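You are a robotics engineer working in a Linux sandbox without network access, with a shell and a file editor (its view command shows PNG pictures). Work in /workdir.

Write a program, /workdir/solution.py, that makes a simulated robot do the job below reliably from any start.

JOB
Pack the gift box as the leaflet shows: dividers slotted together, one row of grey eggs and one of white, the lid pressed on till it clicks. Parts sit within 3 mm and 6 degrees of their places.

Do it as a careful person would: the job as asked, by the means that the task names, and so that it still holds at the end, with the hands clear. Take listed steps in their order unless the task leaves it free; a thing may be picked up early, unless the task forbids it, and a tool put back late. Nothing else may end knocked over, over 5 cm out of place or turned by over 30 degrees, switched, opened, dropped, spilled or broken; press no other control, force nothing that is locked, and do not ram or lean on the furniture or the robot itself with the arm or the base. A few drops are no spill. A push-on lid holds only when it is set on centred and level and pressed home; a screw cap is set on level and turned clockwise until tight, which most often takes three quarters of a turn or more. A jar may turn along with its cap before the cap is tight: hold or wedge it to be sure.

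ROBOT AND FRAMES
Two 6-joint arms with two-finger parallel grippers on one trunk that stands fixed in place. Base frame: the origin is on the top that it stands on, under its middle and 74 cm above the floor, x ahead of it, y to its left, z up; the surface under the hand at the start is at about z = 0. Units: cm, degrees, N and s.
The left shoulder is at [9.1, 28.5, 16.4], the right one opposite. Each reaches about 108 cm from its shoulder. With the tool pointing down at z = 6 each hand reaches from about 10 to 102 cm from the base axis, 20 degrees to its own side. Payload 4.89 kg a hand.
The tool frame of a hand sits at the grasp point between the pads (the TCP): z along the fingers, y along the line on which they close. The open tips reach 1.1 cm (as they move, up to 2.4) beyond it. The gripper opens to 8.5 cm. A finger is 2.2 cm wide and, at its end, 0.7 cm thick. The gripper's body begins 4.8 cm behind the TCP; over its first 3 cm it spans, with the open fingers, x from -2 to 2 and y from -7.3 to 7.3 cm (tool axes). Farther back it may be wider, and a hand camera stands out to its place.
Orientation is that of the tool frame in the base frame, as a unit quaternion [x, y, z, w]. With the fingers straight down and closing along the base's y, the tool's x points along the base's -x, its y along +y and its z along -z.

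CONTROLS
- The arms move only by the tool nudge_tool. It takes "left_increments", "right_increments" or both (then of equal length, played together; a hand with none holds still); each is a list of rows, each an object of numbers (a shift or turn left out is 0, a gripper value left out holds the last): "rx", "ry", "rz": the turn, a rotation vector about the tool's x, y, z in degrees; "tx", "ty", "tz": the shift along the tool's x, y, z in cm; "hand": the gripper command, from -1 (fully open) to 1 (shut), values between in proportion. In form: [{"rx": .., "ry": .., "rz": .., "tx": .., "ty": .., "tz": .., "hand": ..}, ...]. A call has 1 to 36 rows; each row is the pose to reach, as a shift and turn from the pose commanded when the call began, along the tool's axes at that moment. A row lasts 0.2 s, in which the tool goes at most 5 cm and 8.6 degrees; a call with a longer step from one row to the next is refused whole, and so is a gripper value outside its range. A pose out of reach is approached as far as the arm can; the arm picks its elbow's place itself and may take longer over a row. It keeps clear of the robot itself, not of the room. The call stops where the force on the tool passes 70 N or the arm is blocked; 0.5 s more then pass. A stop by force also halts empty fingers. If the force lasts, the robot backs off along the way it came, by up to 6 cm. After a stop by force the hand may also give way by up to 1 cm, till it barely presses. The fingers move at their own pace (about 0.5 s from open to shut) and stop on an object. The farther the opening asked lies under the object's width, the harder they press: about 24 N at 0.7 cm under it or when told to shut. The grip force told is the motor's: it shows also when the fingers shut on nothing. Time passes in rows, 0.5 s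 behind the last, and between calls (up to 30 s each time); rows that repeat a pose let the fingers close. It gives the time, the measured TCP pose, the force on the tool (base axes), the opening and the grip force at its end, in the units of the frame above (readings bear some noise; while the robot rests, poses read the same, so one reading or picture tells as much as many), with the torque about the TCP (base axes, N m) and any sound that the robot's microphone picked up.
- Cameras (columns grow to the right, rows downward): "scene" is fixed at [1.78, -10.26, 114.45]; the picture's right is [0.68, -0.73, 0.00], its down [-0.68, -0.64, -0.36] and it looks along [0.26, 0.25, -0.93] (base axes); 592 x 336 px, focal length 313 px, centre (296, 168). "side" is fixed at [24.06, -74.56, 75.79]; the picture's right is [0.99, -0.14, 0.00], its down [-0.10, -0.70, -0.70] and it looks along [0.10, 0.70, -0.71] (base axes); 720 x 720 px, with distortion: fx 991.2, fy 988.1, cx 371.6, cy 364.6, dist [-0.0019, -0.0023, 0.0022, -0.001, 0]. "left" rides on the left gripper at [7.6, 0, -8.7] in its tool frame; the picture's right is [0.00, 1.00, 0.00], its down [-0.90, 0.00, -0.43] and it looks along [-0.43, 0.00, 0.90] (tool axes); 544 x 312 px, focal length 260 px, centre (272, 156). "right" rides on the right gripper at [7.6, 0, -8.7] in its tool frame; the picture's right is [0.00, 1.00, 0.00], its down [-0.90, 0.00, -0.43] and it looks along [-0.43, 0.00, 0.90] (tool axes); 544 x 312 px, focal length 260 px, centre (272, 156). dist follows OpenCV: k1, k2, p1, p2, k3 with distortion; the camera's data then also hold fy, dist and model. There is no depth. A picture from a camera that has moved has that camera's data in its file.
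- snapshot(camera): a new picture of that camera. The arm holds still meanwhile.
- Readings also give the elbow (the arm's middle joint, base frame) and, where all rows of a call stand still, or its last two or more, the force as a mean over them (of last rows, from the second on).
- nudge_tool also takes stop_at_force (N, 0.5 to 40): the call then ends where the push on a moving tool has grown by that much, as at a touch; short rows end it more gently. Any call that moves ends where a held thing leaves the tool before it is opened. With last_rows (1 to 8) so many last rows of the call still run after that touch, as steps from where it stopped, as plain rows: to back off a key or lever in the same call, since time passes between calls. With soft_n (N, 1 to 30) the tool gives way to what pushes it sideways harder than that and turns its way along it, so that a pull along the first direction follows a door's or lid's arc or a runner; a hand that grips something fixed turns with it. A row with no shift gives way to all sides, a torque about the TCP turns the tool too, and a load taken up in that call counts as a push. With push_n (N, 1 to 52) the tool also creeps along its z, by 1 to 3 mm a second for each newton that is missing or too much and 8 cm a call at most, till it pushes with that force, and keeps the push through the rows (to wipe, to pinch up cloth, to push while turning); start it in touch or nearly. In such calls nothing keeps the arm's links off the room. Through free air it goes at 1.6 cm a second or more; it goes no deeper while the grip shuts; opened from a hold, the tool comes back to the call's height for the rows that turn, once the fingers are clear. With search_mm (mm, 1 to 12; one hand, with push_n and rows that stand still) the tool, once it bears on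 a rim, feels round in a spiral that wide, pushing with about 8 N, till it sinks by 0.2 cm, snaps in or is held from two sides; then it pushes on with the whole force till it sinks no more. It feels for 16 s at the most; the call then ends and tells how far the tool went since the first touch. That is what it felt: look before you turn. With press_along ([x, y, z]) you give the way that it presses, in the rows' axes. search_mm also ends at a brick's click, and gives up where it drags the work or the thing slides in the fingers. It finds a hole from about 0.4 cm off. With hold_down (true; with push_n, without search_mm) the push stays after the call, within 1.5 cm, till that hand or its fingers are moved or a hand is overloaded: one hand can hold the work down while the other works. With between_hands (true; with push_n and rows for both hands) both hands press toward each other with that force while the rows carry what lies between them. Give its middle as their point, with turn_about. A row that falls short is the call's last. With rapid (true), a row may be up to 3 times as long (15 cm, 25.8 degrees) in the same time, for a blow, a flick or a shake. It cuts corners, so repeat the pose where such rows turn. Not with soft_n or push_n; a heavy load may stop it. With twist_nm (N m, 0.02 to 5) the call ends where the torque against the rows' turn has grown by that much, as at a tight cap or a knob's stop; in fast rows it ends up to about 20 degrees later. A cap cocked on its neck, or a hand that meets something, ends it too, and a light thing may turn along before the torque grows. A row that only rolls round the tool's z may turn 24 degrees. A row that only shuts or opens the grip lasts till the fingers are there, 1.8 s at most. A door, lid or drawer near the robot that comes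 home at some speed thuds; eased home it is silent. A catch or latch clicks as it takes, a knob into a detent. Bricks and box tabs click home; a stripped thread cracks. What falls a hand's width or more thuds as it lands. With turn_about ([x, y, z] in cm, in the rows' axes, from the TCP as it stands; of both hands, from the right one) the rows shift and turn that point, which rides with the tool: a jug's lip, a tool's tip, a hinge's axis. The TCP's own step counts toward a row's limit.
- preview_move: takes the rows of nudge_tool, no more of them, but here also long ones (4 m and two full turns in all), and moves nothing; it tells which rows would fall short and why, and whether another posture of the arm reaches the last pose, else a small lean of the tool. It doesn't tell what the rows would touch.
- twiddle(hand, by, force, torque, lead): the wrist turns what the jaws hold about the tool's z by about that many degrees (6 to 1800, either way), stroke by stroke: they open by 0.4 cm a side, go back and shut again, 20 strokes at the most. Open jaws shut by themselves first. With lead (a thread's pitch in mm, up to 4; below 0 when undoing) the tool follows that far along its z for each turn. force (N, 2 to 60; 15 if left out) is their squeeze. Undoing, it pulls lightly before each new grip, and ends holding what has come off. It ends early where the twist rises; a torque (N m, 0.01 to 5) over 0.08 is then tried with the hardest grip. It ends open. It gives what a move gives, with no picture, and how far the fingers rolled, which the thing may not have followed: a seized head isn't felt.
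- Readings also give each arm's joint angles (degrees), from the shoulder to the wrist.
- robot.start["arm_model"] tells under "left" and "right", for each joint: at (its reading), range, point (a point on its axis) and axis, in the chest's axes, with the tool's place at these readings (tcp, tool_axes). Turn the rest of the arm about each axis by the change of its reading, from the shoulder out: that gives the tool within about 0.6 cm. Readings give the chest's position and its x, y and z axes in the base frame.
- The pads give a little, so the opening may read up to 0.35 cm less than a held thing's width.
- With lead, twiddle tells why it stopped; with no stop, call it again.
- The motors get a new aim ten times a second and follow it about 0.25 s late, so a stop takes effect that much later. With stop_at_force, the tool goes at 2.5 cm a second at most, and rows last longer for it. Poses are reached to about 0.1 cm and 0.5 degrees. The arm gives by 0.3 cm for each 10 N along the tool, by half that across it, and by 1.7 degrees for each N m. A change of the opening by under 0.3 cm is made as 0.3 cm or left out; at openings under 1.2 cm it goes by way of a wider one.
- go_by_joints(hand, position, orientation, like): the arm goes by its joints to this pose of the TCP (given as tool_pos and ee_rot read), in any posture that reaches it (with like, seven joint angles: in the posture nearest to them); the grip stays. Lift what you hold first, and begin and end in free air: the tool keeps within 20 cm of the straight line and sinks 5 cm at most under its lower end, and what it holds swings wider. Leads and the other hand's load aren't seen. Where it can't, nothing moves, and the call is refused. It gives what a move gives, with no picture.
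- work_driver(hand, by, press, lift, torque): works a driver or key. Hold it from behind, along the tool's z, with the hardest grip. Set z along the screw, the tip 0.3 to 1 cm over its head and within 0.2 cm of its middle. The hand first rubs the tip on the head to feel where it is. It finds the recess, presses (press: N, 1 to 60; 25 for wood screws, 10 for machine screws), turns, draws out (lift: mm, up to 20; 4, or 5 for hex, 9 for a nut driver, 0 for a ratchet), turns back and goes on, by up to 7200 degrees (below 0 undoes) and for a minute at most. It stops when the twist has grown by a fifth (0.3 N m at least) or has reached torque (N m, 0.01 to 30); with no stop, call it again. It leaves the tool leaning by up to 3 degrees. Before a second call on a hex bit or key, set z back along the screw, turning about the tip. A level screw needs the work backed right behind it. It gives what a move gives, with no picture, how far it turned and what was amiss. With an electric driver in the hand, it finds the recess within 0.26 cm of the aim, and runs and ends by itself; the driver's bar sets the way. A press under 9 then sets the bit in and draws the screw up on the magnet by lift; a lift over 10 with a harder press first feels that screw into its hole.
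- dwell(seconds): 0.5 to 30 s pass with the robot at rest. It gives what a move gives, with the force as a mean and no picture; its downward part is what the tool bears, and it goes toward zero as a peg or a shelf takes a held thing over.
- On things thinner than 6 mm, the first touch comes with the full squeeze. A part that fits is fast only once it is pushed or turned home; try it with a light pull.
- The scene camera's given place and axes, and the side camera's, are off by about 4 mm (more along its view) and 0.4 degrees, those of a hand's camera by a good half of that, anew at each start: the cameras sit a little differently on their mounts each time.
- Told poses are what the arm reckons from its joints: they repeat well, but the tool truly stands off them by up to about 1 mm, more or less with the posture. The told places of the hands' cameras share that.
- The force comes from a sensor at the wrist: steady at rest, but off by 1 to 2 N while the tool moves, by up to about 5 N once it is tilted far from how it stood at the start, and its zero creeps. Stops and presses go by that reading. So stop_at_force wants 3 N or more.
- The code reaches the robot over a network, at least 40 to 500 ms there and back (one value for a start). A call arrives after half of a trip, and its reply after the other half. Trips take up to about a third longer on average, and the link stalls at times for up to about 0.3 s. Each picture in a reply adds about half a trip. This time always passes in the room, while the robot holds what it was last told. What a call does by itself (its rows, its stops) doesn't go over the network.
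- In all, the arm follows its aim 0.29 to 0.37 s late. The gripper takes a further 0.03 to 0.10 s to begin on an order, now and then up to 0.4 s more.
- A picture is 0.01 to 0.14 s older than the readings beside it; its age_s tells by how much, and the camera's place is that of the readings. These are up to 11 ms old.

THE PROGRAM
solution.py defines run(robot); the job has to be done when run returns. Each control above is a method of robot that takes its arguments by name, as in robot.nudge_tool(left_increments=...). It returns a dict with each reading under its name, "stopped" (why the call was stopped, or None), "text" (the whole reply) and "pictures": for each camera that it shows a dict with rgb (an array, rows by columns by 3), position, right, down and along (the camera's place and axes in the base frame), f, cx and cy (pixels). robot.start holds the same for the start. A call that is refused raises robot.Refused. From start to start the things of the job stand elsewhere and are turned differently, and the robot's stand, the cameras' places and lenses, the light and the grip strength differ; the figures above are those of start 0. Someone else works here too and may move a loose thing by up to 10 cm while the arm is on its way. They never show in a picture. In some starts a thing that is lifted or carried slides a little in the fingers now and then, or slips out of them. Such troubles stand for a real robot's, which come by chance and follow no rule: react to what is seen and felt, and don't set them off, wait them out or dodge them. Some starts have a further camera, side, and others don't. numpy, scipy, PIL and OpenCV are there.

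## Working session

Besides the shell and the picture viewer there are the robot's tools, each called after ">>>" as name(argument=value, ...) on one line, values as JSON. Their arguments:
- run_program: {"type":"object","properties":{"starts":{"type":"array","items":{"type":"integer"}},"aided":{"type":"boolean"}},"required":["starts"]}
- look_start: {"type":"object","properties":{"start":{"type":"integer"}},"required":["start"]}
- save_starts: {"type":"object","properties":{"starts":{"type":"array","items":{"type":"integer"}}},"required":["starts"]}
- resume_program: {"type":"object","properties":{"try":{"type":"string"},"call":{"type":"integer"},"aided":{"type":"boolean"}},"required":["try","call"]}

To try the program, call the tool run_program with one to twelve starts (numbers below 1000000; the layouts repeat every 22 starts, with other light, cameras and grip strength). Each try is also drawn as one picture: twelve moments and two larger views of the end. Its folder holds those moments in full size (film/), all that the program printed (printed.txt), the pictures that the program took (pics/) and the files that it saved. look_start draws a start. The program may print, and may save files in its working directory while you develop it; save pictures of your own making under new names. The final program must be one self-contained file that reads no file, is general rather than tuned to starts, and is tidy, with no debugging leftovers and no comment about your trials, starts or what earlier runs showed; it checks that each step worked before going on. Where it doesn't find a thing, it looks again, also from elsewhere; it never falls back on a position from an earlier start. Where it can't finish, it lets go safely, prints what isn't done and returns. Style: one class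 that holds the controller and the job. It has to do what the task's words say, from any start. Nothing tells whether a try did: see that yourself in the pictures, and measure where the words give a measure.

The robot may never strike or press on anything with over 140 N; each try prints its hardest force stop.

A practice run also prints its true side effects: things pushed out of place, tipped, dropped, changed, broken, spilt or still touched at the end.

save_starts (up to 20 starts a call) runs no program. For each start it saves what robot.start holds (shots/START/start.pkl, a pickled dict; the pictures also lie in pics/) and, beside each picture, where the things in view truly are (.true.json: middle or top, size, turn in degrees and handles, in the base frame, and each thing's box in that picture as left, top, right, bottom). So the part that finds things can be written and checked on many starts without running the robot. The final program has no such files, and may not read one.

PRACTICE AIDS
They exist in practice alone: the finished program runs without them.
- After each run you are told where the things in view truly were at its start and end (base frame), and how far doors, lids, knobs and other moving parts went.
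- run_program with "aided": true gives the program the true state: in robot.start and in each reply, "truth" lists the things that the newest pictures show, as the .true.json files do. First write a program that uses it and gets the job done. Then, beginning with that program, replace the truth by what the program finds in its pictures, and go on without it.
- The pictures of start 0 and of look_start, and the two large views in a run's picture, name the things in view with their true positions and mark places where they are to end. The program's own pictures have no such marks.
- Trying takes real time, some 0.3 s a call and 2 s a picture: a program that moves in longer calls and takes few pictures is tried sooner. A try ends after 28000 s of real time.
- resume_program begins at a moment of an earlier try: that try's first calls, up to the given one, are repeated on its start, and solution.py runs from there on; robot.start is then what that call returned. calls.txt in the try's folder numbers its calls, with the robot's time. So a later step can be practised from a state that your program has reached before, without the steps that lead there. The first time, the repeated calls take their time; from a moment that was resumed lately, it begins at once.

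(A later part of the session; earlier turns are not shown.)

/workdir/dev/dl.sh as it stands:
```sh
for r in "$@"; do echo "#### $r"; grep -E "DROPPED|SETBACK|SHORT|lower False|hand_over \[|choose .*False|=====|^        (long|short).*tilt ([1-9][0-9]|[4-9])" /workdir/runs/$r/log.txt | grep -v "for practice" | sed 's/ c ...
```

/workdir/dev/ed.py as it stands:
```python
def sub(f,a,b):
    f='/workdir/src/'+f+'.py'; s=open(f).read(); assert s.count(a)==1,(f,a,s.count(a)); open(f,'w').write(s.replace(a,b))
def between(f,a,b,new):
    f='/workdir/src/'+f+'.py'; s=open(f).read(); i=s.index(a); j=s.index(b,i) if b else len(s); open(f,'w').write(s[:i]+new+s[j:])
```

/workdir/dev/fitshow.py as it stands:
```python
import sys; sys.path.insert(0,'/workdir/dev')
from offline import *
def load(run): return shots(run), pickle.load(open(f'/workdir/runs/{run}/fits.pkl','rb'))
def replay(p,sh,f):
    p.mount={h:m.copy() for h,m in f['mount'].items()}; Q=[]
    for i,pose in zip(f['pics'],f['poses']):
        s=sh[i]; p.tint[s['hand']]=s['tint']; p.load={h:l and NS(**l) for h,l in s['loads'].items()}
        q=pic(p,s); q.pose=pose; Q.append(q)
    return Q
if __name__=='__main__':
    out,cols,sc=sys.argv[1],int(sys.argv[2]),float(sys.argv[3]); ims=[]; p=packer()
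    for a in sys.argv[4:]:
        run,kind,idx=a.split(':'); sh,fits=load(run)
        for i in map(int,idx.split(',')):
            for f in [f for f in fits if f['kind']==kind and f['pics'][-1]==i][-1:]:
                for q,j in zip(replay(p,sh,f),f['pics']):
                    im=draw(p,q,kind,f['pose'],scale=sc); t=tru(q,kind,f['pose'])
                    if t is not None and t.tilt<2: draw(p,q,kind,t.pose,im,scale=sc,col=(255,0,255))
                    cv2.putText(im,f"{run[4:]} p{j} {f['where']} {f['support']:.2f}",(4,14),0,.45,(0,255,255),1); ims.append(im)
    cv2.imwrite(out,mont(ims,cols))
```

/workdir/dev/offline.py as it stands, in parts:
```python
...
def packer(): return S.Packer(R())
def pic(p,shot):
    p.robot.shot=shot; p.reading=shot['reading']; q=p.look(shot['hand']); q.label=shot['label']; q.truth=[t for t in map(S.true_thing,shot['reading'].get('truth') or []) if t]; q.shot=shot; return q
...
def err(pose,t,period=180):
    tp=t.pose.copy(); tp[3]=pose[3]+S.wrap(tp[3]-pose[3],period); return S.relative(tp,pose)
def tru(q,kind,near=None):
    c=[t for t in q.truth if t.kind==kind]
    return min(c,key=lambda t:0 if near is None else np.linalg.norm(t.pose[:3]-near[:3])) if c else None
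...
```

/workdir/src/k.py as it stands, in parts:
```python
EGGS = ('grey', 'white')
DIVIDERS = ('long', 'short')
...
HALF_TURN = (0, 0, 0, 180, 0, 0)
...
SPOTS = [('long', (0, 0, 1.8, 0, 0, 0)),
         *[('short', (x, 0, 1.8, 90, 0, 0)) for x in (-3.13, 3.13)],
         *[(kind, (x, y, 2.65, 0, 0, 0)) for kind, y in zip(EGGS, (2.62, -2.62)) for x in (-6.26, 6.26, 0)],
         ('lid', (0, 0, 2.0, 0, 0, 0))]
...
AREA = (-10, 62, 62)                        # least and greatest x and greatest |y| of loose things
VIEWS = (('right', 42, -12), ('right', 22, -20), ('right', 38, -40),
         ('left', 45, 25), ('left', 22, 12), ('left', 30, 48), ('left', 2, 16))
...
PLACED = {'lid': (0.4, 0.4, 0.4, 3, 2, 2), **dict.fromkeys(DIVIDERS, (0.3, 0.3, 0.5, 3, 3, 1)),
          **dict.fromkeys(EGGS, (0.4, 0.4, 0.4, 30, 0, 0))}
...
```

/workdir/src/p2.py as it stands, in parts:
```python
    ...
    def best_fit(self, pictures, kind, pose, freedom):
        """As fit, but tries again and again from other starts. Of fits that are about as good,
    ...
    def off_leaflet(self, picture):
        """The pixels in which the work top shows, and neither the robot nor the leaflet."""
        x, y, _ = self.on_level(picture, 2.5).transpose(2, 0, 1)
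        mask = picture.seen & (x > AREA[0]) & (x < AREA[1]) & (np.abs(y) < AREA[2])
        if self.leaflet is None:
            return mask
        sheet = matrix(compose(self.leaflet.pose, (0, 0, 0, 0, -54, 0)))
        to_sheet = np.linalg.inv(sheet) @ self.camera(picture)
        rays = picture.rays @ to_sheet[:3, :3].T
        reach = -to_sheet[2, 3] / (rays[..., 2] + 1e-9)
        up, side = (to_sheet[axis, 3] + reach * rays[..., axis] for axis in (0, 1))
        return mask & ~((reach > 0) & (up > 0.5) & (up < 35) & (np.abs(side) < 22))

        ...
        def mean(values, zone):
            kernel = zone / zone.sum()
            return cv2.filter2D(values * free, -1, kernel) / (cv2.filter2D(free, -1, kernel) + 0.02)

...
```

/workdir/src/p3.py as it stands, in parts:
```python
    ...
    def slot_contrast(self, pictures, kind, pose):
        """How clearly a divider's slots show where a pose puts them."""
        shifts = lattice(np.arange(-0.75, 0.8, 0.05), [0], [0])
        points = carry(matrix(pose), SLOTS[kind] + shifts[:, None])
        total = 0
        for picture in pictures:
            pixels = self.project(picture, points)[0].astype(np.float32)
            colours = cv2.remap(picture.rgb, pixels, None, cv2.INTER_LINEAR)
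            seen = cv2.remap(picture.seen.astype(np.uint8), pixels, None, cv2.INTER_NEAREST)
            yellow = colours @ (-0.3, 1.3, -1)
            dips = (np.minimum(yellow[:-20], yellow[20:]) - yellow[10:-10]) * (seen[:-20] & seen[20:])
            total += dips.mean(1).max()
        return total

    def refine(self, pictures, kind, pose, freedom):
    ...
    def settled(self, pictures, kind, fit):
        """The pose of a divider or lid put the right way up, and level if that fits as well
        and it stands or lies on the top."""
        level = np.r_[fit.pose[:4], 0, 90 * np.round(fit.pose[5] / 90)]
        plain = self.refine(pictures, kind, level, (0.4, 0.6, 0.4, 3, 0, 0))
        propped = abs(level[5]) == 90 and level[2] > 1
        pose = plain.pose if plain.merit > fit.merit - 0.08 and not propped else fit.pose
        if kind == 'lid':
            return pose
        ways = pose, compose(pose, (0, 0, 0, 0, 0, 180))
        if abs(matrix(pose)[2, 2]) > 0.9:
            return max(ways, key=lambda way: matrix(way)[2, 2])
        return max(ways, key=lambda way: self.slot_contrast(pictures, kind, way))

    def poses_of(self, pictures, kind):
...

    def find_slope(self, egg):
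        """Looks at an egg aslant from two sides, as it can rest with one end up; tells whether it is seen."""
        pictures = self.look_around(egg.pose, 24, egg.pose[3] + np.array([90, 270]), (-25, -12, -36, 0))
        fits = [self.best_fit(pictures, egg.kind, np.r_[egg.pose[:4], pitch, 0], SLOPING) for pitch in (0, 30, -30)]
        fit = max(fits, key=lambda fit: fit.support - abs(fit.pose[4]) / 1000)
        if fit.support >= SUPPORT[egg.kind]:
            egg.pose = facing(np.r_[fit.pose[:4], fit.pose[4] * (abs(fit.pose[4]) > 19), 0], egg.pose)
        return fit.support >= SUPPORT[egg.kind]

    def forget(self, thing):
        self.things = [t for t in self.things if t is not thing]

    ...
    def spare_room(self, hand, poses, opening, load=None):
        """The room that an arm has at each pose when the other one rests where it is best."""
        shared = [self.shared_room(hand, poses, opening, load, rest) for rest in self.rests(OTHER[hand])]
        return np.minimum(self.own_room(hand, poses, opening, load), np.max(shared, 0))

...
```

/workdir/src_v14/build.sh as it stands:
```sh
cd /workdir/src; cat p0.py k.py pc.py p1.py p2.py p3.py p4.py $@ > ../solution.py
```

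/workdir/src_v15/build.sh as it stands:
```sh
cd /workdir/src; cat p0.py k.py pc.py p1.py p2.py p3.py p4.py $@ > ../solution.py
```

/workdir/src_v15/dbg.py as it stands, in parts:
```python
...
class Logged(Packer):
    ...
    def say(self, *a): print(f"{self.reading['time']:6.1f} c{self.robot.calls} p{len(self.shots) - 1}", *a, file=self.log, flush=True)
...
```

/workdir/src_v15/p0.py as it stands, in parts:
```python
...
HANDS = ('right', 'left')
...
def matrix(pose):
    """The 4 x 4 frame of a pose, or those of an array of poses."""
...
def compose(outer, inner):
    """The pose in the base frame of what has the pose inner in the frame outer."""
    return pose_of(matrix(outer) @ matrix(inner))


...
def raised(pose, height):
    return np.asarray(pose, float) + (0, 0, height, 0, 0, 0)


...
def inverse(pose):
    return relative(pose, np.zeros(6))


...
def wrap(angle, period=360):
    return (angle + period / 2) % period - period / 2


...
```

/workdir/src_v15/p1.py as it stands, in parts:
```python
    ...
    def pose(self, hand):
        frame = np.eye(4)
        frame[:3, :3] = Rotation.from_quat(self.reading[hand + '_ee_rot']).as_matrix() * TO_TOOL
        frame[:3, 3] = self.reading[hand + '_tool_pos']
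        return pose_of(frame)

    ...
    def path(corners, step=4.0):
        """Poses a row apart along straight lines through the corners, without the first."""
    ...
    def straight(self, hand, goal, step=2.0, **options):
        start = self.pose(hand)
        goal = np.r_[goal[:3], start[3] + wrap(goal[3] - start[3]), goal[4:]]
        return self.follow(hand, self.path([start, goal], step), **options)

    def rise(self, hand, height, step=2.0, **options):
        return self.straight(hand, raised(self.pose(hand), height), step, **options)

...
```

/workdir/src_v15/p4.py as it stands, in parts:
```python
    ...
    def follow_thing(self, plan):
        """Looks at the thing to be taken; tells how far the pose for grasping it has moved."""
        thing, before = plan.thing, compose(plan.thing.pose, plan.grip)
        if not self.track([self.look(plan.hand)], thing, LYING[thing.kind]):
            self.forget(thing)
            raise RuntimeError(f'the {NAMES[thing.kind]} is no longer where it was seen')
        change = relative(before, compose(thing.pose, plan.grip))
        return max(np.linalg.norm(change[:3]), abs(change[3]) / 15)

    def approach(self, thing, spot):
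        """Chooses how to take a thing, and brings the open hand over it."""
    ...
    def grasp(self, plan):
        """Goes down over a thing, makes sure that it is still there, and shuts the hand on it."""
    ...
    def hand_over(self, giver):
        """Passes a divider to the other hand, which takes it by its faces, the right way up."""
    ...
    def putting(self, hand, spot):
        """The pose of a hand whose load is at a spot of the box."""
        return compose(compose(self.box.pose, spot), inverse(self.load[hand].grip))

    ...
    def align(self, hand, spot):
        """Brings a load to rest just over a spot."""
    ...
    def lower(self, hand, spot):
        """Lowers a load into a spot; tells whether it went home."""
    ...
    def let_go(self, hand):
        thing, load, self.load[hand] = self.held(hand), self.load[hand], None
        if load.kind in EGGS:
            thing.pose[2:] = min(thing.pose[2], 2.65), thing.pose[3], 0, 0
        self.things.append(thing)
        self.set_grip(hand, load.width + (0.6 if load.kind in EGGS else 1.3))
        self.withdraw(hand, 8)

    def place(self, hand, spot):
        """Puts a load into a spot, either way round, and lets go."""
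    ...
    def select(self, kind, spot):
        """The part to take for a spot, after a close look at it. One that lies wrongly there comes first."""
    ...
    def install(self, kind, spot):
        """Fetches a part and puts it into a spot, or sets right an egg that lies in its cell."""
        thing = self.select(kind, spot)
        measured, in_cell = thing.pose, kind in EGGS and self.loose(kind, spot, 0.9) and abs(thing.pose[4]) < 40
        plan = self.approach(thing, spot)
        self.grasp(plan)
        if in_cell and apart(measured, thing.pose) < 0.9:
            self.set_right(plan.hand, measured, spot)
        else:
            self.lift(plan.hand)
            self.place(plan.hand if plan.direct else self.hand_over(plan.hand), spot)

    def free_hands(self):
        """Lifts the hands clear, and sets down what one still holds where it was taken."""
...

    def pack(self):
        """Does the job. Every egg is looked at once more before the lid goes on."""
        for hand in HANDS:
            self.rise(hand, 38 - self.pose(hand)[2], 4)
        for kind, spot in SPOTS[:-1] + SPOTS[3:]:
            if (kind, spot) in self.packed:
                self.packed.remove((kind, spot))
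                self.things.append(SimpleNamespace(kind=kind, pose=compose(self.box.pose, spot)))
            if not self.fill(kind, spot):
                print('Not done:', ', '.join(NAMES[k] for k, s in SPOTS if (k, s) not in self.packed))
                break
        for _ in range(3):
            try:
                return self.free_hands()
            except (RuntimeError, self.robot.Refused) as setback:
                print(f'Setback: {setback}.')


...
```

View /workdir/dev/m1.png

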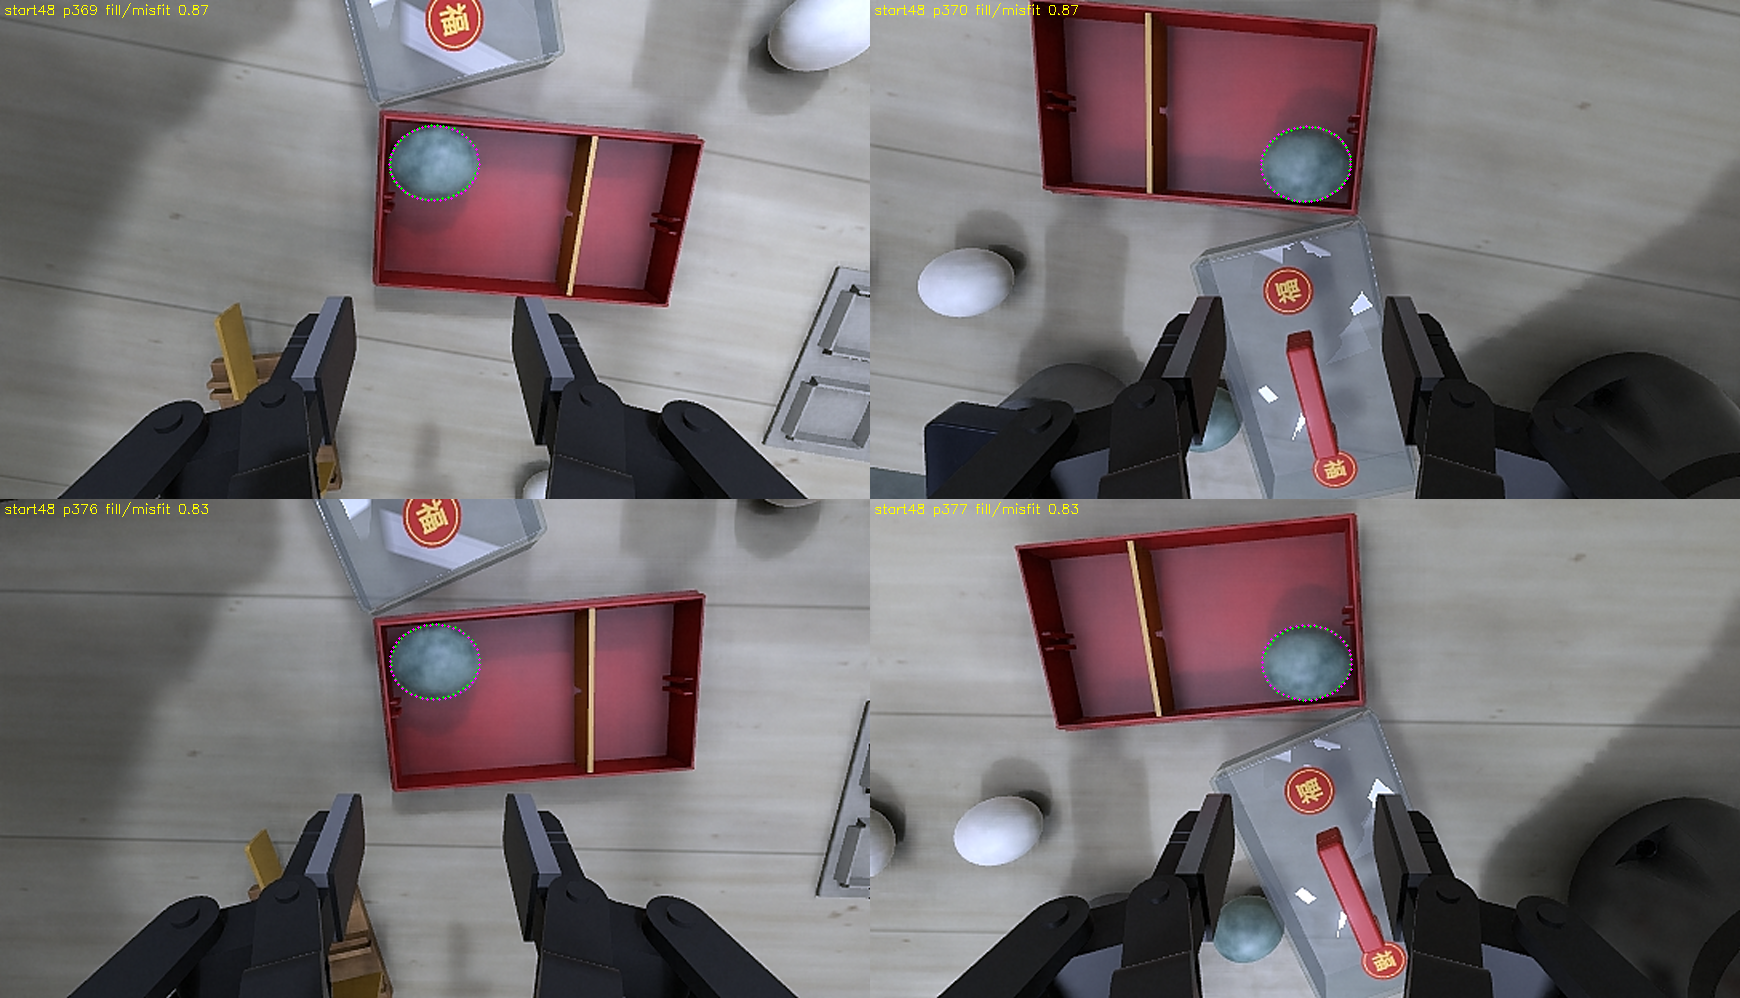

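```bash
cd /workdir; cat > dev/egg4.py <<'E'
import sys; sys.path.insert(0,'/workdir/dev')
from fitshow import *
p=packer(); res=[]
for run in sys.argv[2:]:
    sh,fits=load(run)
    for f in fits:
        if f['kind'] in S.EGGS and f['where'].endswith('misfit') and len(f['pics'])==2:
            i=f['pics'][0]
            if not all(sh[j]['label'].endswith('find_slope') for j in (i-2,i-1)): continue
            Q=replay(p,sh,f); t=tru(Q[0],f['kind'],f['pose'])
            if t is None or 10<t.tilt%90<80 and t.tilt not in (120,150,119,121): continue
            A=[]
            for j in (i-2,i-1):
                s=sh[j]; p.tint[s['hand']]=s['tint']; A.append(pic(p,s))
            r=[]
            for pics in (Q,A,Q+A):
                g=p.best_fit(pics,f['kind'],f['before'],S.PLACED[f['kind']]); r.append(np.r_[err(g.pose,t)[:4],g.support])
            res.append((run,f['kind'],i,np.array(r),A[0].hand==Q[0].hand))
pickle.dump(res,open(sys.argv[1],'wb'))
E
export OMP_NUM_THREADS=1; R=$(ls runs | grep -E "^0(17|18|19|20|21)"); A=$(echo $R | tr ' ' '\n' | awk 'NR%2'); B=$(echo $R | tr ' ' '\n' | awk 'NR%2==0'); time (python3 dev/egg4.py /tmp/e1.pkl $A & python3 dev/egg4.py /tmp/e2.pkl $B; wait); python3 - <<'E'
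import pickle,numpy as np
np.set_printoptions(suppress=True,precision=2,linewidth=200)
R=pickle.load(open('/tmp/e1.pkl','rb'))+pickle.load(open('/tmp/e2.pkl','rb'))
for k in ('grey','white'):
    X=np.array([r[3] for r in R if r[1]==k]); print(k,len(X), 'same hand',np.mean([r[4] for r in R if r[1]==k]))
    for j,n in enumerate(('top','aslant','all')):
        print(n,'mean',X[:,j].mean(0),'sd',X[:,j].std(0),'yaw pct',np.percentile(np.abs(X[:,j,3]),[50,90,97,99,100]))
for r in R:
    if np.abs(r[3][:,3]).max()>3: print(r[0],r[1],r[2],r[3][:,3],r[3][:,4],r[3][:,2])
E
grep -h "fill/misfit long" runs/0{17,18,19,20,21}*/log.txt | awk '{print $8}' | sort | tr '\n' ' '
```

```text
grey 157 same hand 1.0
top mean [ 0.01 -0.    0.15  0.4   0.94] sd [0.06 0.04 0.15 1.06 0.05] yaw pct [0.55 1.32 2.48 4.96 6.35]
aslant mean [0.01 0.   0.03 0.42 0.71] sd [0.05 0.06 0.05 2.64 0.05] yaw pct [ 0.87  2.83  4.36  7.93 23.71]
all mean [ 0.01 -0.    0.04  0.26  0.81] sd [0.05 0.04 0.05 0.91 0.04] yaw pct [0.55 1.57 2.06 2.68 3.18]
white 140 same hand 1.0
top mean [ 0.   -0.01  0.16  0.13  0.98] sd [0.06 0.04 0.13 0.64 0.03] yaw pct [0.42 0.98 1.22 2.09 2.85]
aslant mean [-0.    0.    0.    0.15  0.78] sd [0.05 0.04 0.04 1.21 0.04] yaw pct [0.75 1.83 2.71 3.21 4.87]
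all mean [ 0.   -0.    0.02  0.2   0.87] sd [0.05 0.04 0.05 0.91 0.04] yaw pct [0.46 1.49 2.17 3.32 3.8 ]
020_start47 grey 61 [ 0.48 -4.03 -0.16] [0.93 0.59 0.78] [0.32 0.07 0.14]
020_start47 grey 68 [ 1.6 11.5  0.9] [0.93 0.67 0.8 ] [0.32 0.05 0.17]
020_start47 grey 149 [ 0.68 -5.13 -1.45] [0.95 0.66 0.74] [0.39 0.06 0.08]
020_start58 grey 86 [1.82 3.07 1.3 ] [0.92 0.65 0.76] [0.44 0.1  0.07]
020_start58 white 97 [2.41 3.43 3.71] [0.89 0.66 0.77] [ 0.32 -0.04 -0.02]
020_start58 white 115 [-0.01 -0.93 -3.8 ] [1.   0.69 0.72] [ 0.48 -0.03  0.09]
020_start65 grey 82 [ 0.64 -4.02 -0.75] [1.   0.64 0.82] [0.24 0.06 0.04]
021_start48 grey 369 [ 4.96 -2.92 -0.07] [0.87 0.72 0.79] [-0.2  -0.05 -0.03]
021_start48 grey 376 [ 6.35 -3.59 -2.84] [0.83 0.72 0.77] [-0.37 -0.06 -0.06]
018_start26 grey 154 [ 0.06 -3.23 -0.23] [0.95 0.7  0.81] [0.1  0.05 0.02]
018_start28 grey 148 [-0.82 23.71 -0.49] [0.92 0.66 0.78] [ 0.13 -0.03 -0.01]
019_start27 grey 76 [-0.12  5.04  0.44] [0.98 0.65 0.77] [0.22 0.05 0.08]
019_start36 grey 143 [3.21 3.27 3.18] [0.88 0.68 0.78] [ 0.   -0.01 -0.01]
019_start36 grey 234 [4.97 4.82 2.56] [0.86 0.71 0.68] [0.56 0.04 0.05]
019_start42 grey 57 [0.43 3.65 1.34] [0.91 0.72 0.81] [-0.01 -0.03 -0.03]
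020_start45 grey 64 [0.88 4.14 1.46] [0.98 0.66 0.82] [0.18 0.08 0.05]
020_start62 white 97 [0.92 4.87 1.54] [1.   0.74 0.81] [ 0.28 -0.    0.04]
0.58 0.69 0.70 0.70 0.71 0.72 0.72 0.72 0.72 0.72 0.72 0.73 0.73 0.73 0.73 0.73 0.73 0.73 0.73 0.73 0.73 0.74 0.74 0.74 0.75 0.75 0.76 0.76 0.77 0.79 
real	1m35.128s
user	2m51.923s
sys	0m1.068s
```

```bash
cd /workdir; grep -H "the held thing left the tool" runs/0{08,09,10,11,12,13,14,15,16,17,18,19,20,21}*/log.txt | grep -v "021_start48.*left {}" | sed 's/runs.//; s/.log.txt//; s/  */ /g' | cut -c1-120; echo; grep -H "SETBACK.*slipped" runs/0{08,09,10,11,12,13,14,15,16,17,18,19,20,21}*/log.txt | grep -v 021_start48 | sed 's/runs.//; s/.log.txt//; s/  */ /g' | cut -c1-140
```

```text
011_start3: 221.2 c94 p32 stop ['fill'] right {} [31.84 -4.16 10.89 -2.41 -0.34 0.12] stopped in row 5 (right hand): the
013_start7: 128.4 c52 p19 stop ['lift'] right {} [40.55 -24.88 11.99 102.66 -0.07 -0.09] stopped in row 5 (right hand): 
013_start9: 415.4 c187 p59 stop ['align'] right {} [46.43 1.27 12.72 -12.17 0.11 -0.01] stopped in row 12 (right hand): 
014_start14: 135.4 c54 p19 stop ['lift'] right {} [47.07 -18.42 12.90 -76.60 0.27 -0.21] stopped in row 7 (right hand): 
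015_start14: 312.9 c129 p41 stop ['lift'] right {} [38.70 -20.17 12.92 103.07 0.13 -0.39] stopped in row 7 (right hand):
016_start20: 815.3 c278 p93 stop ['hand_over'] left {} [31.65 -13.35 23.17 -103.78 2.63 31.52] thud stopped in row 9 (le
019_start36: 474.7 c199 p63 stop ['lift'] right {} [33.29 -3.25 10.14 100.40 6.77 -0.12] stopped in row 3 (right hand): 
019_start36: 569.6 c234 p75 stop ['lift'] right {} [33.37 -3.49 9.65 -85.39 -2.77 0.21] stopped in row 3 (right hand): t
019_start36: 657.1 c270 p87 stop ['lift'] right {} [33.23 -3.69 9.72 -76.04 -2.31 0.21] stopped in row 3 (right hand): t
019_start36: 746.6 c306 p99 stop ['lift'] right {} [33.27 -3.56 9.77 -79.52 -3.49 -0.08] stopped in row 3 (right hand): 
019_start36: 887.3 c354 p115 stop ['lift'] right {} [33.25 -3.58 9.81 -75.78 -3.19 0.01] stopped in row 3 (right hand): 
020_start65: 170.5 c54 p19 stop ['lift'] right {} [49.26 -29.07 12.78 115.58 -0.05 -0.51] stopped in row 5 (right hand):
020_start65: 351.7 c117 p38 stop ['lift'] right {} [45.73 -31.23 12.49 -64.99 0.22 0.13] stopped in row 4 (right hand): 
021_start48: 210.7 c80 p27 stop ['lift'] right {} [48.19 -19.35 12.69 -74.79 -0.04 0.32] stopped in row 5 (right hand): 
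021_start48:1235.8 c485 p167 stop ['lift'] right {} [45.66 -19.92 11.70 106.10 0.02 -0.16] stopped in row 5 (right hand)

013_start7: 128.4 c52 p19 SETBACK in ['fill', 'lift'] the long divider slipped out of the right hand
013_start9: 415.4 c187 p59 SETBACK in ['fill', 'align'] the grey egg slipped out of the right hand
014_start14: 135.4 c54 p19 SETBACK in ['fill', 'lift'] the long divider slipped out of the right hand
015_start14: 312.9 c129 p41 SETBACK in ['fill', 'lift'] the short divider slipped out of the right hand
016_start20: 815.3 c278 p93 SETBACK in ['fill', 'hand_over'] the short divider slipped out of the left hand
019_start36: 474.7 c199 p63 SETBACK in ['fill', 'lift'] the grey egg slipped out of the right hand
019_start36: 569.6 c234 p75 SETBACK in ['fill', 'lift'] the grey egg slipped out of the right hand
019_start36: 657.1 c270 p87 SETBACK in ['fill', 'lift'] the grey egg slipped out of the right hand
019_start36: 746.6 c306 p99 SETBACK in ['fill', 'lift'] the grey egg slipped out of the right hand
019_start36: 887.3 c354 p115 SETBACK in ['fill', 'lift'] the grey egg slipped out of the right hand
020_start65: 170.5 c54 p19 SETBACK in ['fill', 'lift'] the long divider slipped out of the right hand
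020_start65: 351.7 c117 p38 SETBACK in ['fill', 'lift'] the short divider slipped out of the right handgrep: runs/008*/log.txt: No such file or directory
grep: runs/009*/log.txt: No such file or directory
grep: runs/008*/log.txt: No such file or directory
grep: runs/009*/log.txt: No such file or directory
```

```bash
cd /workdir; grep -H -E "lift opening (3|4\.[01])" runs/0{10,11,12,13,14,15,16,17,18,19,20,21}*/log.txt | sed 's/runs.//; s/.log.txt//; s/  */ /g' | cut -c1-120; grep -H -c "set_right\|grasp opening [34]\.[0-9]* \[[-0-9. ]* -3\." runs/0{17,18,19,20,21}*/log.txt | tr '\n' ' ' | sed 's/runs.//g; s/.log.txt//g'; echo; awk '$1>380 && $1<1100' runs/019_start36/log.txt | grep -E "misfit grey|grasp opening|lift open|lower |SETBACK|====" | sed 's/ cpu [0-9]*$//; s/  */ /g' | cut -c1-150
```

```text
018_start29:1602.4 c547 p175 lift opening 4.15 cpu 0
019_start32: 760.4 c322 p98 lift opening 4.16 cpu 0
019_start36:1587.7 c658 p207 lift opening 3.85 cpu 0
019_start39: 856.7 c306 p102 lift opening 3.91 cpu 0
019_start39:1003.9 c379 p124 lift opening 3.75 cpu 0
017_start21:0 017_start22:0 017_start23:0 017_start24:0 017_start25:0 018_start26:2 018_start27:1 018_start28:3 018_start29:3 019_start27:1 019_start32:4 019_start36:12 019_start39:2 019_start40:2 019_start41:0 019_start42:0 019_start43:0 020_start39:1 020_start44:1 020_start45:2 020_start47:6 020_start49:0 020_start58:3 020_start62:1 020_start65:3 021_start46:6 021_start48:18 021_start50:1 021_start51:0 
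 396.6 c163 p52 grasp opening 4.45 [0.08 -0.00 -1.92 -0.28 -0.09 -0.07]
 398.7 c164 p52 lift opening 4.45
 409.3 c170 p54 lower True off [0.01 0.00 1.01 0.17 -0.12 -0.45]
 438.8 c183 p58 fill/misfit grey n2 OK 0.83 [33.3 -3.6 2.9 98.9 28.7 -0.0] err [0.05 -0.02 0.15 -1.07] tilt 31
 438.8 c183 p58 misfit grey 4.78 [0.58 0.08 0.20 -2.58 28.67 -0.00] true [0.61 0.12 0.05 -2.00]
 473.4 c198 p63 grasp opening 3.8 [0.03 0.00 -3.33 -0.31 24.43 0.18]
 474.7 c199 p63 SETBACK in ['fill', 'lift'] the grey egg slipped out of the right hand
 527.8 c217 p70 fill/misfit grey n2 OK 0.88 [33.3 -3.8 2.9 -81.7 -29.4 -0.0] err [-0.11 0.05 0.21 0.33] tilt 31
 527.8 c217 p70 misfit grey 4.89 [0.48 0.05 0.26 176.81 -29.35 -0.00] true [0.41 0.16 0.05 -4.00]
 568.6 c233 p75 grasp opening 3.95 [0.02 -0.00 -3.26 3.85 -24.22 0.17]
 569.6 c234 p75 SETBACK in ['fill', 'lift'] the grey egg slipped out of the right hand
 614.8 c253 p82 fill/misfit grey n2 OK 0.80 [33.3 -3.8 2.8 103.2 26.1 0.0] err [0.05 -0.05 0.06 0.25] tilt 31
 614.8 c253 p82 misfit grey 4.35 [0.40 0.08 0.11 1.64 26.12 0.00] true [0.41 0.16 0.05 1.00]
 656.1 c269 p87 grasp opening 3.95 [0.05 -0.00 -3.24 177.92 23.80 0.14]
 657.1 c270 p87 SETBACK in ['fill', 'lift'] the grey egg slipped out of the right hand
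 704.5 c289 p94 fill/misfit grey n2 OK 0.84 [33.3 -3.9 2.6 102.2 25.4 0.0] err [0.08 0.00 -0.06 0.21] tilt 31
 704.5 c289 p94 misfit grey 4.24 [0.33 0.12 -0.01 0.65 25.42 0.00] true [0.31 0.18 0.05 0.00]
 745.4 c305 p99 grasp opening 3.93 [-0.02 -0.00 -3.25 -177.56 24.10 -0.25]
 746.6 c306 p99 SETBACK in ['fill', 'lift'] the grey egg slipped out of the right hand
 845.3 c337 p110 fill/misfit grey n2 OK 0.89 [33.4 -4.0 2.7 104.5 26.2 -0.0] err [0.04 -0.01 0.03 -0.54] tilt 31
 845.3 c337 p110 misfit grey 4.37 [0.26 0.04 0.08 3.02 26.22 -0.00] true [0.29 0.08 0.05 3.00]
 886.2 c353 p115 grasp opening 3.87 [0.06 0.00 -3.38 176.62 23.83 0.03]
 887.3 c354 p115 SETBACK in ['fill', 'lift'] the grey egg slipped out of the right hand
 932.8 c373 p122 fill/misfit grey n2 OK 0.85 [33.5 -4.0 2.2 -75.3 0.0 0.0] err [0.01 0.09 -0.46 -0.28] tilt 31
 932.8 c373 p122 misfit grey 0.87 [0.26 -0.04 -0.41 -176.90 0.00 0.00] true [0.29 0.08 0.05 3.00]
 932.8 c373 p122 fill ======== grey (-6.26, 2.62) True
 969.8 c388 p127 grasp opening 4.45 [0.07 -0.00 -2.05 0.01 0.11 -0.23]
 972.0 c389 p127 lift opening 4.45
 982.7 c395 p129 lower True off [-0.02 -0.03 1.28 0.08 -0.26 0.21]
1012.0 c408 p133 fill/misfit grey n2 OK 0.80 [31.0 8.0 2.9 -76.5 0.0 0.0] err [-0.06 0.05 0.20 0.54] tilt 0
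1012.0 c408 p133 misfit grey 0.33 [-0.03 -0.04 0.25 -178.03 0.00 0.00] true [-0.09 -0.05 0.05 1.00]
1012.0 c408 p133 fill ======== grey (6.26, 2.62) True
1058.4 c425 p138 grasp opening 4.45 [-0.08 -0.00 -1.95 -0.97 0.26 -0.01]
1060.5 c426 p138 lift opening 4.45
1071.6 c432 p140 lower True off [-0.03 -0.01 0.85 -0.01 0.09 -0.03]
```

```bash
cd /workdir/dev; python3 - <<'E'
from ed import *
sub('p3',"""        ways = pose, compose(pose, (0, 0, 0, 0, 0, 180))
        if abs(matrix(pose)[2, 2]) > 0.9:
            return max(ways, key=lambda way: matrix(way)[2, 2])
        return max(ways, key=lambda way: self.slot_contrast(pictures, kind, way))
""","""        return max(pose, compose(pose, (0, 0, 0, 0, 0, 180)),
                   key=lambda way: self.slot_contrast(pictures, kind, way) + 5 * (matrix(way)[2, 2] > 0.9))
""")
sub('p3',"""        \"\"\"The pose of a divider or lid put the right way up, and level if that fits as well
        and it stands or lies on the top.\"\"\"
""","""        \"\"\"The pose of a divider or lid, level if that fits as well and it stands or lies on the
        top. A divider's slots tell which edge is up; in doubt, one that stands is the right way up.\"\"\"
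""")
sub('p3',"""            total += dips.mean(1).max()
        return total
""","""            total += dips.mean(1).max()
        return total / len(pictures)
""")
sub('p4',"""        self.forget(thing)
        self.failed.pop()

    def lift""","""        self.forget(thing)

    def lift""")
sub('p4',"""            self.place(plan.hand if plan.direct else self.hand_over(plan.hand), spot)
""","""            self.place(plan.hand if plan.direct else self.hand_over(plan.hand), spot)
        self.failed.pop()
""")
sub('p2',"""        mask = picture.seen & (x > AREA[0]) & (x < AREA[1]) & (np.abs(y) < AREA[2])
""","""        mask = picture.seen & (x > AREA[0] - BEHIND * (self.surveys > 1)) & (x < AREA[1]) & (np.abs(y) < AREA[2])
""")
sub('k',"""VIEWS = (""","""BEHIND = 14                                 # how much farther back a missing thing is sought
VIEWS = (""")
between('p4',"    def pack(self):","            if (kind, spot) in self.packed:","""    def pack(self):
        \"\"\"Does the job. The dividers are looked at once more before the eggs go in, and the eggs
        before the lid goes on.\"\"\"
        for hand in HANDS:
            self.rise(hand, 38 - self.pose(hand)[2], 4)
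        dividers, eggs, lid = SPOTS[:3], SPOTS[3:-1], SPOTS[-1:]
        for kind, spot in 2 * dividers + 2 * eggs + lid:
""")
E
cat > ../src/odd.py <<'E'

# ---- practice harness: awkward states
RNG = np.random.default_rng(int(time.time()))
plain_install, plain_place, plain_fill = Logged.install, Logged.place, Logged.fill
def odd_install(self, kind, spot):
    first = spot not in self.done; self.done.append(spot); self.odd = None
    if first and kind in DIVIDERS and RNG.random() < FLIP[kind]:
        thing = self.select(kind, spot); home = thing.pose.copy(); plan = self.approach(thing, spot); self.grasp(plan); self.lift(plan.hand)
        load = self.load[plan.hand]; load.grip = compose(load.grip, (0, 0, 0, 0, 0, 180))
        hand = self.hand_over(plan.hand); load = self.load[hand]
        home = np.r_[home[:2], 2.4, home[3], 0, 0]
        if kind == 'short': home = compose(home, (0, 1.5 * RNG.choice([-1, 0, 1]), 0, 0, 0, 0))
        ways = [compose(w, inverse(load.grip)) for w in (home, compose(home, HALF_TURN))]
        load.origin = max(ways, key=lambda w: self.spare_room(hand, [w, raised(w, 8)], 1, load).min())
        self.say('FLIPPED', kind); raise RuntimeError('flipped for practice')
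    if first and kind in EGGS: self.odd = RNG.choice(EGG_MODES)
    return plain_install(self, kind, spot)
def odd_place(self, hand, spot):
    odd, self.odd = self.odd, None
    if odd == 'pitch':
        self.align(hand, spot := max(spot, compose(spot, HALF_TURN), key=lambda w: -abs(wrap(self.putting(hand, w)[3] - self.pose(hand)[3]))))
        way = max([compose(spot, (0, 0, 0, 0, p, 0)) for p in (31, -31)], key=lambda w: self.spare_room(hand, self.putting(hand, w), 4.4)[0])
        self.straight(hand, raised(self.putting(hand, way), 3.7)); self.lower(hand, way); self.let_go(hand); self.say('PITCHED'); return
    if odd == 'wrong':
        free = [s for k, s in SPOTS if k in EGGS and (k, s) not in self.packed and s != spot]
        if free:
            plain_place(self, hand, free[RNG.integers(len(free))]); self.say('WRONG CELL'); raise RuntimeError('wrong cell for practice')
    return plain_place(self, hand, spot)
def odd_fill(self, kind, spot):
    if (kind, spot) in SPOTS[LAST:]: return False
    return plain_fill(self, kind, spot)
Logged.install, Logged.place, Logged.fill, Logged.done, Logged.odd = odd_install, odd_place, odd_fill, [], None
FLIP = {'long': 0.5, 'short': 0.6}; EGG_MODES = ['pitch', 'pitch', 'wrong']; LAST = 9
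E
cd ..; sh src/build.sh dbg.py odd.py; python3 -c "import solution"; sed -n '/def pack/,$p' src/p4.py
```

```text
    def pack(self):
        """Does the job. The dividers are looked at once more before the eggs go in, and the eggs
        before the lid goes on."""
        for hand in HANDS:
            self.rise(hand, 38 - self.pose(hand)[2], 4)
        dividers, eggs, lid = SPOTS[:3], SPOTS[3:-1], SPOTS[-1:]
        for kind, spot in 2 * dividers + 2 * eggs + lid:
            if (kind, spot) in self.packed:
                self.packed.remove((kind, spot))
                self.things.append(SimpleNamespace(kind=kind, pose=compose(self.box.pose, spot)))
            if not self.fill(kind, spot):
                print('Not done:', ', '.join(NAMES[k] for k, s in SPOTS if (k, s) not in self.packed))
                break
        for _ in range(3):
            try:
                return self.free_hands()
            except (RuntimeError, self.robot.Refused) as setback:
                print(f'Setback: {setback}.')


def run(robot):
    Packer(robot).pack()
```

>>> run_program(starts=[52,53,54], aided=true)

```text
start 52: the program ran to its end; ended at 5252 s after 1921 calls; force stops 0; side effects: none; picture: runs/022_start52/film.png
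truly, at the start (base frame, cm): gift box middle [22.5, 4.4, 1.7], turned 114.0 degrees; long divider middle [48.4, -14.0, 2.4], turned -90.0 degrees; short divider middle [40.0, -14.0, 2.4], turned -90.0 degrees; short divider middle [44.2, -14.0, 2.4], turned -90.0 degrees; grey duck egg middle [36.6, 45.1, 2.7], turned 144.0 degrees; grey duck egg middle [36.5, 29.8, 2.7], turned -146.0 degrees; grey duck egg middle [47.2, 34.4, 2.3], turned 170.0 degrees; white duck egg middle [39.3, 18.1, 2.3], turned -26.0 degrees; white duck egg middle [9.4, 25.0, 2.3], turned -86.0 degrees; white duck egg middle [44.2, 2.7, 2.3], turned -49.0 degrees; clear lid middle [19.8, -20.3, 3.1], turned 81.0 degrees; leaflet middle [61.6, 7.1, 13.3], turned -90.0 degrees; divider stand middle [44.2, -14.0, 1.0], turned -90.0 degrees; egg flat middle [32.2, 37.0, 0.6], turned -90.0 degrees
truly, at the end (base frame, cm): gift box middle [25.4, 6.3, 1.7], turned 114.0 degrees; long divider middle [25.5, 6.3, 1.8], turned -66.0 degrees; short divider middle [26.7, 3.4, 1.8], turned -152.0 degrees; short divider middle [24.2, 9.2, 1.8], turned -153.0 degrees; grey duck egg middle [30.3, 1.6, 2.7], turned 118.0 degrees; grey duck egg middle [25.4, 13.1, 2.7], turned -63.0 degrees; grey duck egg middle [27.8, 7.4, 2.7], turned 109.0 degrees; white duck egg middle [20.5, 11.0, 2.7], turned -62.0 degrees; white duck egg middle [23.0, 5.3, 2.7], turned -68.0 degrees; white duck egg middle [25.5, -0.5, 2.7], turned -70.0 degrees; clear lid middle [19.8, -20.3, 3.1], turned 81.0 degrees; divider stand middle [44.3, -14.0, 1.0], turned -90.0 degrees; egg flat middle [32.3, 37.0, 0.6], turned -90.0 degrees; leaflet middle [61.6, 7.1, 13.3], turned -90.0 degrees
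Setback: the short divider is not seen in the right hand.
Setback: wrong cell for practice.
Setback: the grey egg slipped out of the left hand.
Setback: the grey egg slipped out of the left hand.
Setback: the grey egg slipped out of the left hand.
Setback: the grey egg slipped out of the left hand.
Setback: the left hand did not get hold of the grey egg.
Setback: the grey egg slipped out of the left hand.
Setback: the grey egg slipped out of the left hand.
Setback: the white egg is no longer where it was seen.
Setback: the white egg slipped out of the left hand.
Setback: the white egg slipped out of the left hand.
Setback: the white egg slipped out of the left hand.
Setback: the left hand did not get hold of the white egg.
Setback: the white egg slipped out of the left hand.
Setback: the white egg slipped out of the left hand.
Setback: the white egg slipped out of the left hand.
Setback: the white egg slipped out of the left hand.
Setback: the white egg slipped out of the left hand.
Setback: the white egg slipped out of the left hand.
Setback: the white egg slipped out of the left hand.
Setback: the white egg slipped out of the left hand.
Setback: the white egg slipped out of the left hand.
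Setback: the white egg slipped out of the right hand.
Setback: the white egg slipped out of the right hand.
Setback: the white egg slipped out of the right hand.
Setback: the white egg slipped out of the right hand.
Setback: the white egg slipped out of the right hand.
Setback: the white egg slipped out of the right hand.
Setback: the white egg slipped out of the right hand.
Not done: lid

start 53: the program ran to its end; ended at 3163 s after 1421 calls; force stops 0; side effects: eg short is still touched; picture: runs/022_start53/film.png
truly, at the start (base frame, cm): gift box middle [40.0, 0.1, 1.7], turned -12.0 degrees; long divider middle [45.7, -21.8, 2.4], turned -83.0 degrees; short divider middle [37.4, -22.9, 2.4], turned -83.0 degrees; short divider middle [41.5, -22.3, 2.4], turned -83.0 degrees; grey duck egg middle [5.3, 16.1, 2.3], turned -96.0 degrees; grey duck egg middle [22.1, 5.9, 2.3], turned 101.0 degrees; grey duck egg middle [51.0, 30.4, 2.3], turned 63.0 degrees; white duck egg middle [35.8, 12.9, 2.3], turned -174.0 degrees; white duck egg middle [47.1, 42.1, 2.3], turned 104.0 degrees; white duck egg middle [45.8, 13.8, 2.3], turned 63.0 degrees; clear lid middle [18.8, -18.6, 3.1], turned -83.0 degrees; leaflet middle [63.4, 0.8, 13.3], turned -91.0 degrees; divider stand middle [41.5, -22.3, 1.0], turned -83.0 degrees; egg flat middle [32.2, 27.0, 0.6], turned -90.0 degrees
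truly, at the end (base frame, cm): gift box middle [26.6, -27.2, 1.7], turned 10.0 degrees; long divider middle [26.6, -27.2, 1.8], turned 10.0 degrees; short divider middle [24.0, -27.1, 6.7], turned -81.0 degrees; short divider middle [23.8, -27.9, 4.9], turned -80.0 degrees; grey duck egg middle [5.3, 16.1, 2.3], turned -96.0 degrees; grey duck egg middle [22.1, 5.9, 2.3], turned 101.0 degrees; grey duck egg middle [51.0, 30.4, 2.3], turned 63.0 degrees; white duck egg middle [35.8, 12.9, 2.3], turned -174.0 degrees; white duck egg middle [47.1, 42.1, 2.3], turned 104.0 degrees; white duck egg middle [45.8, 13.8, 2.3], turned 63.0 degrees; clear lid middle [10.0, -20.6, 3.1], turned -87.0 degrees; divider stand middle [24.1, -28.7, 2.9], turned -80.0 degrees; leaflet middle [63.4, 0.8, 13.3], turned -91.0 degrees
Setback: flipped for practice.
Setback: the short divider is not seen in the left hand.
Setback: the short divider does not go into its place.
Setback: the short divider does not go into its place.
Setback: the short divider does not go into its place.
Setback: the short divider does not go into its place.
Setback: the short divider does not go into its place.
Setback: the short divider does not go into its place.
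Setback: the short divider does not go into its place.
Setback: the short divider does not go into its place.
Setback: the short divider does not go into its place.
Setback: the short divider does not go into its place.
Setback: the right arm fell short.
Setback: the short divider is no longer where it was seen.
Setback: the left arm fell short.
Setback: the left arm fell short.
Setback: the left arm fell short.
Setback: the left arm fell short.
Setback: the left arm fell short.
Setback: the left arm fell short.
Setback: the left arm fell short.
Not done: short divider, short divider, grey egg, grey egg, grey egg, white egg, white egg, white egg, lid
Setback: the left arm fell short.
Setback: the left arm fell short.
Setback: the left arm fell short.

start 54: the program ran to its end; ended at 4213 s after 1760 calls; force stops 0; side effects: eg stand tipped; eg lid is still touched; picture: runs/022_start54/film.png
truly, at the start (base frame, cm): gift box middle [19.0, 1.6, 1.7], turned 3.0 degrees; long divider middle [52.2, -18.2, 2.4], turned -103.0 degrees; short divider middle [44.0, -16.3, 2.4], turned -103.0 degrees; short divider middle [48.1, -17.3, 2.4], turned -103.0 degrees; grey duck egg middle [12.8, 21.9, 2.3], turned -121.0 degrees; grey duck egg middle [20.5, 32.2, 2.3], turned 111.0 degrees; grey duck egg middle [42.9, 4.8, 2.3], turned -68.0 degrees; white duck egg middle [45.5, 47.6, 2.3], turned 107.0 degrees; white duck egg middle [34.9, 15.8, 2.3], turned -137.0 degrees; white duck egg middle [44.4, 26.4, 2.3], turned 118.0 degrees; clear lid middle [16.7, -19.6, 3.1], turned -1.0 degrees; leaflet middle [62.3, 14.7, 13.3], turned -92.0 degrees; divider stand middle [48.1, -17.3, 1.0], turned -103.0 degrees; egg flat middle [32.2,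 37.0, 0.6], turned -90.0 degrees
truly, at the end (base frame, cm): gift box middle [17.5, -15.5, 1.7], turned 5.0 degrees; long divider middle [17.4, -15.5, 1.8], turned 5.0 degrees; short divider middle [43.0, -16.4, 0.2], turned -104.0 degrees; short divider middle [23.4, -13.3, 4.7], turned -80.0 degrees; grey duck egg middle [12.8, 21.9, 2.3], turned -121.0 degrees; grey duck egg middle [20.5, 32.2, 2.3], turned 111.0 degrees; grey duck egg middle [42.9, 4.8, 2.3], turned -68.0 degrees; white duck egg middle [45.5, 47.6, 2.3], turned 107.0 degrees; white duck egg middle [34.9, 15.8, 2.3], turned -137.0 degrees; white duck egg middle [44.4, 26.4, 2.3], turned 118.0 degrees; clear lid middle [19.8, -26.7, 3.1], turned 5.0 degrees; divider stand middle [14.7, -17.0, 3.6], turned -85.0 degrees
Setback: flipped for practice.
Setback: the short divider is not seen in the left hand.
Setback: the short divider does not go into its place.
Setback: the short divider does not go into its place.
Setback: the short divider does not go into its place.
Setback: the short divider does not go into its place.
Setback: the short divider does not go into its place.
Setback: the short divider does not go into its place.
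Setback: the short divider does not go into its place.
Setback: the short divider does not go into its place.
Setback: the short divider does not go into its place.
Setback: something is in the way beside the short divider.
Setback: the short divider does not go into its place.
Setback: something is in the way beside the short divider.
Setback: something is in the way beside the short divider.
Setback: the left hand did not get hold of the short divider.
Setback: the short divider does not go into its place.
Setback: the short divider does not go into its place.
Setback: the short divider does not go into its place.
Setback: the short divider does not go into its place.
Setback: the short divider does not go into its place.
Not done: short divider, short divider, grey egg, grey egg, grey egg, white egg, white egg, white egg, lid
```

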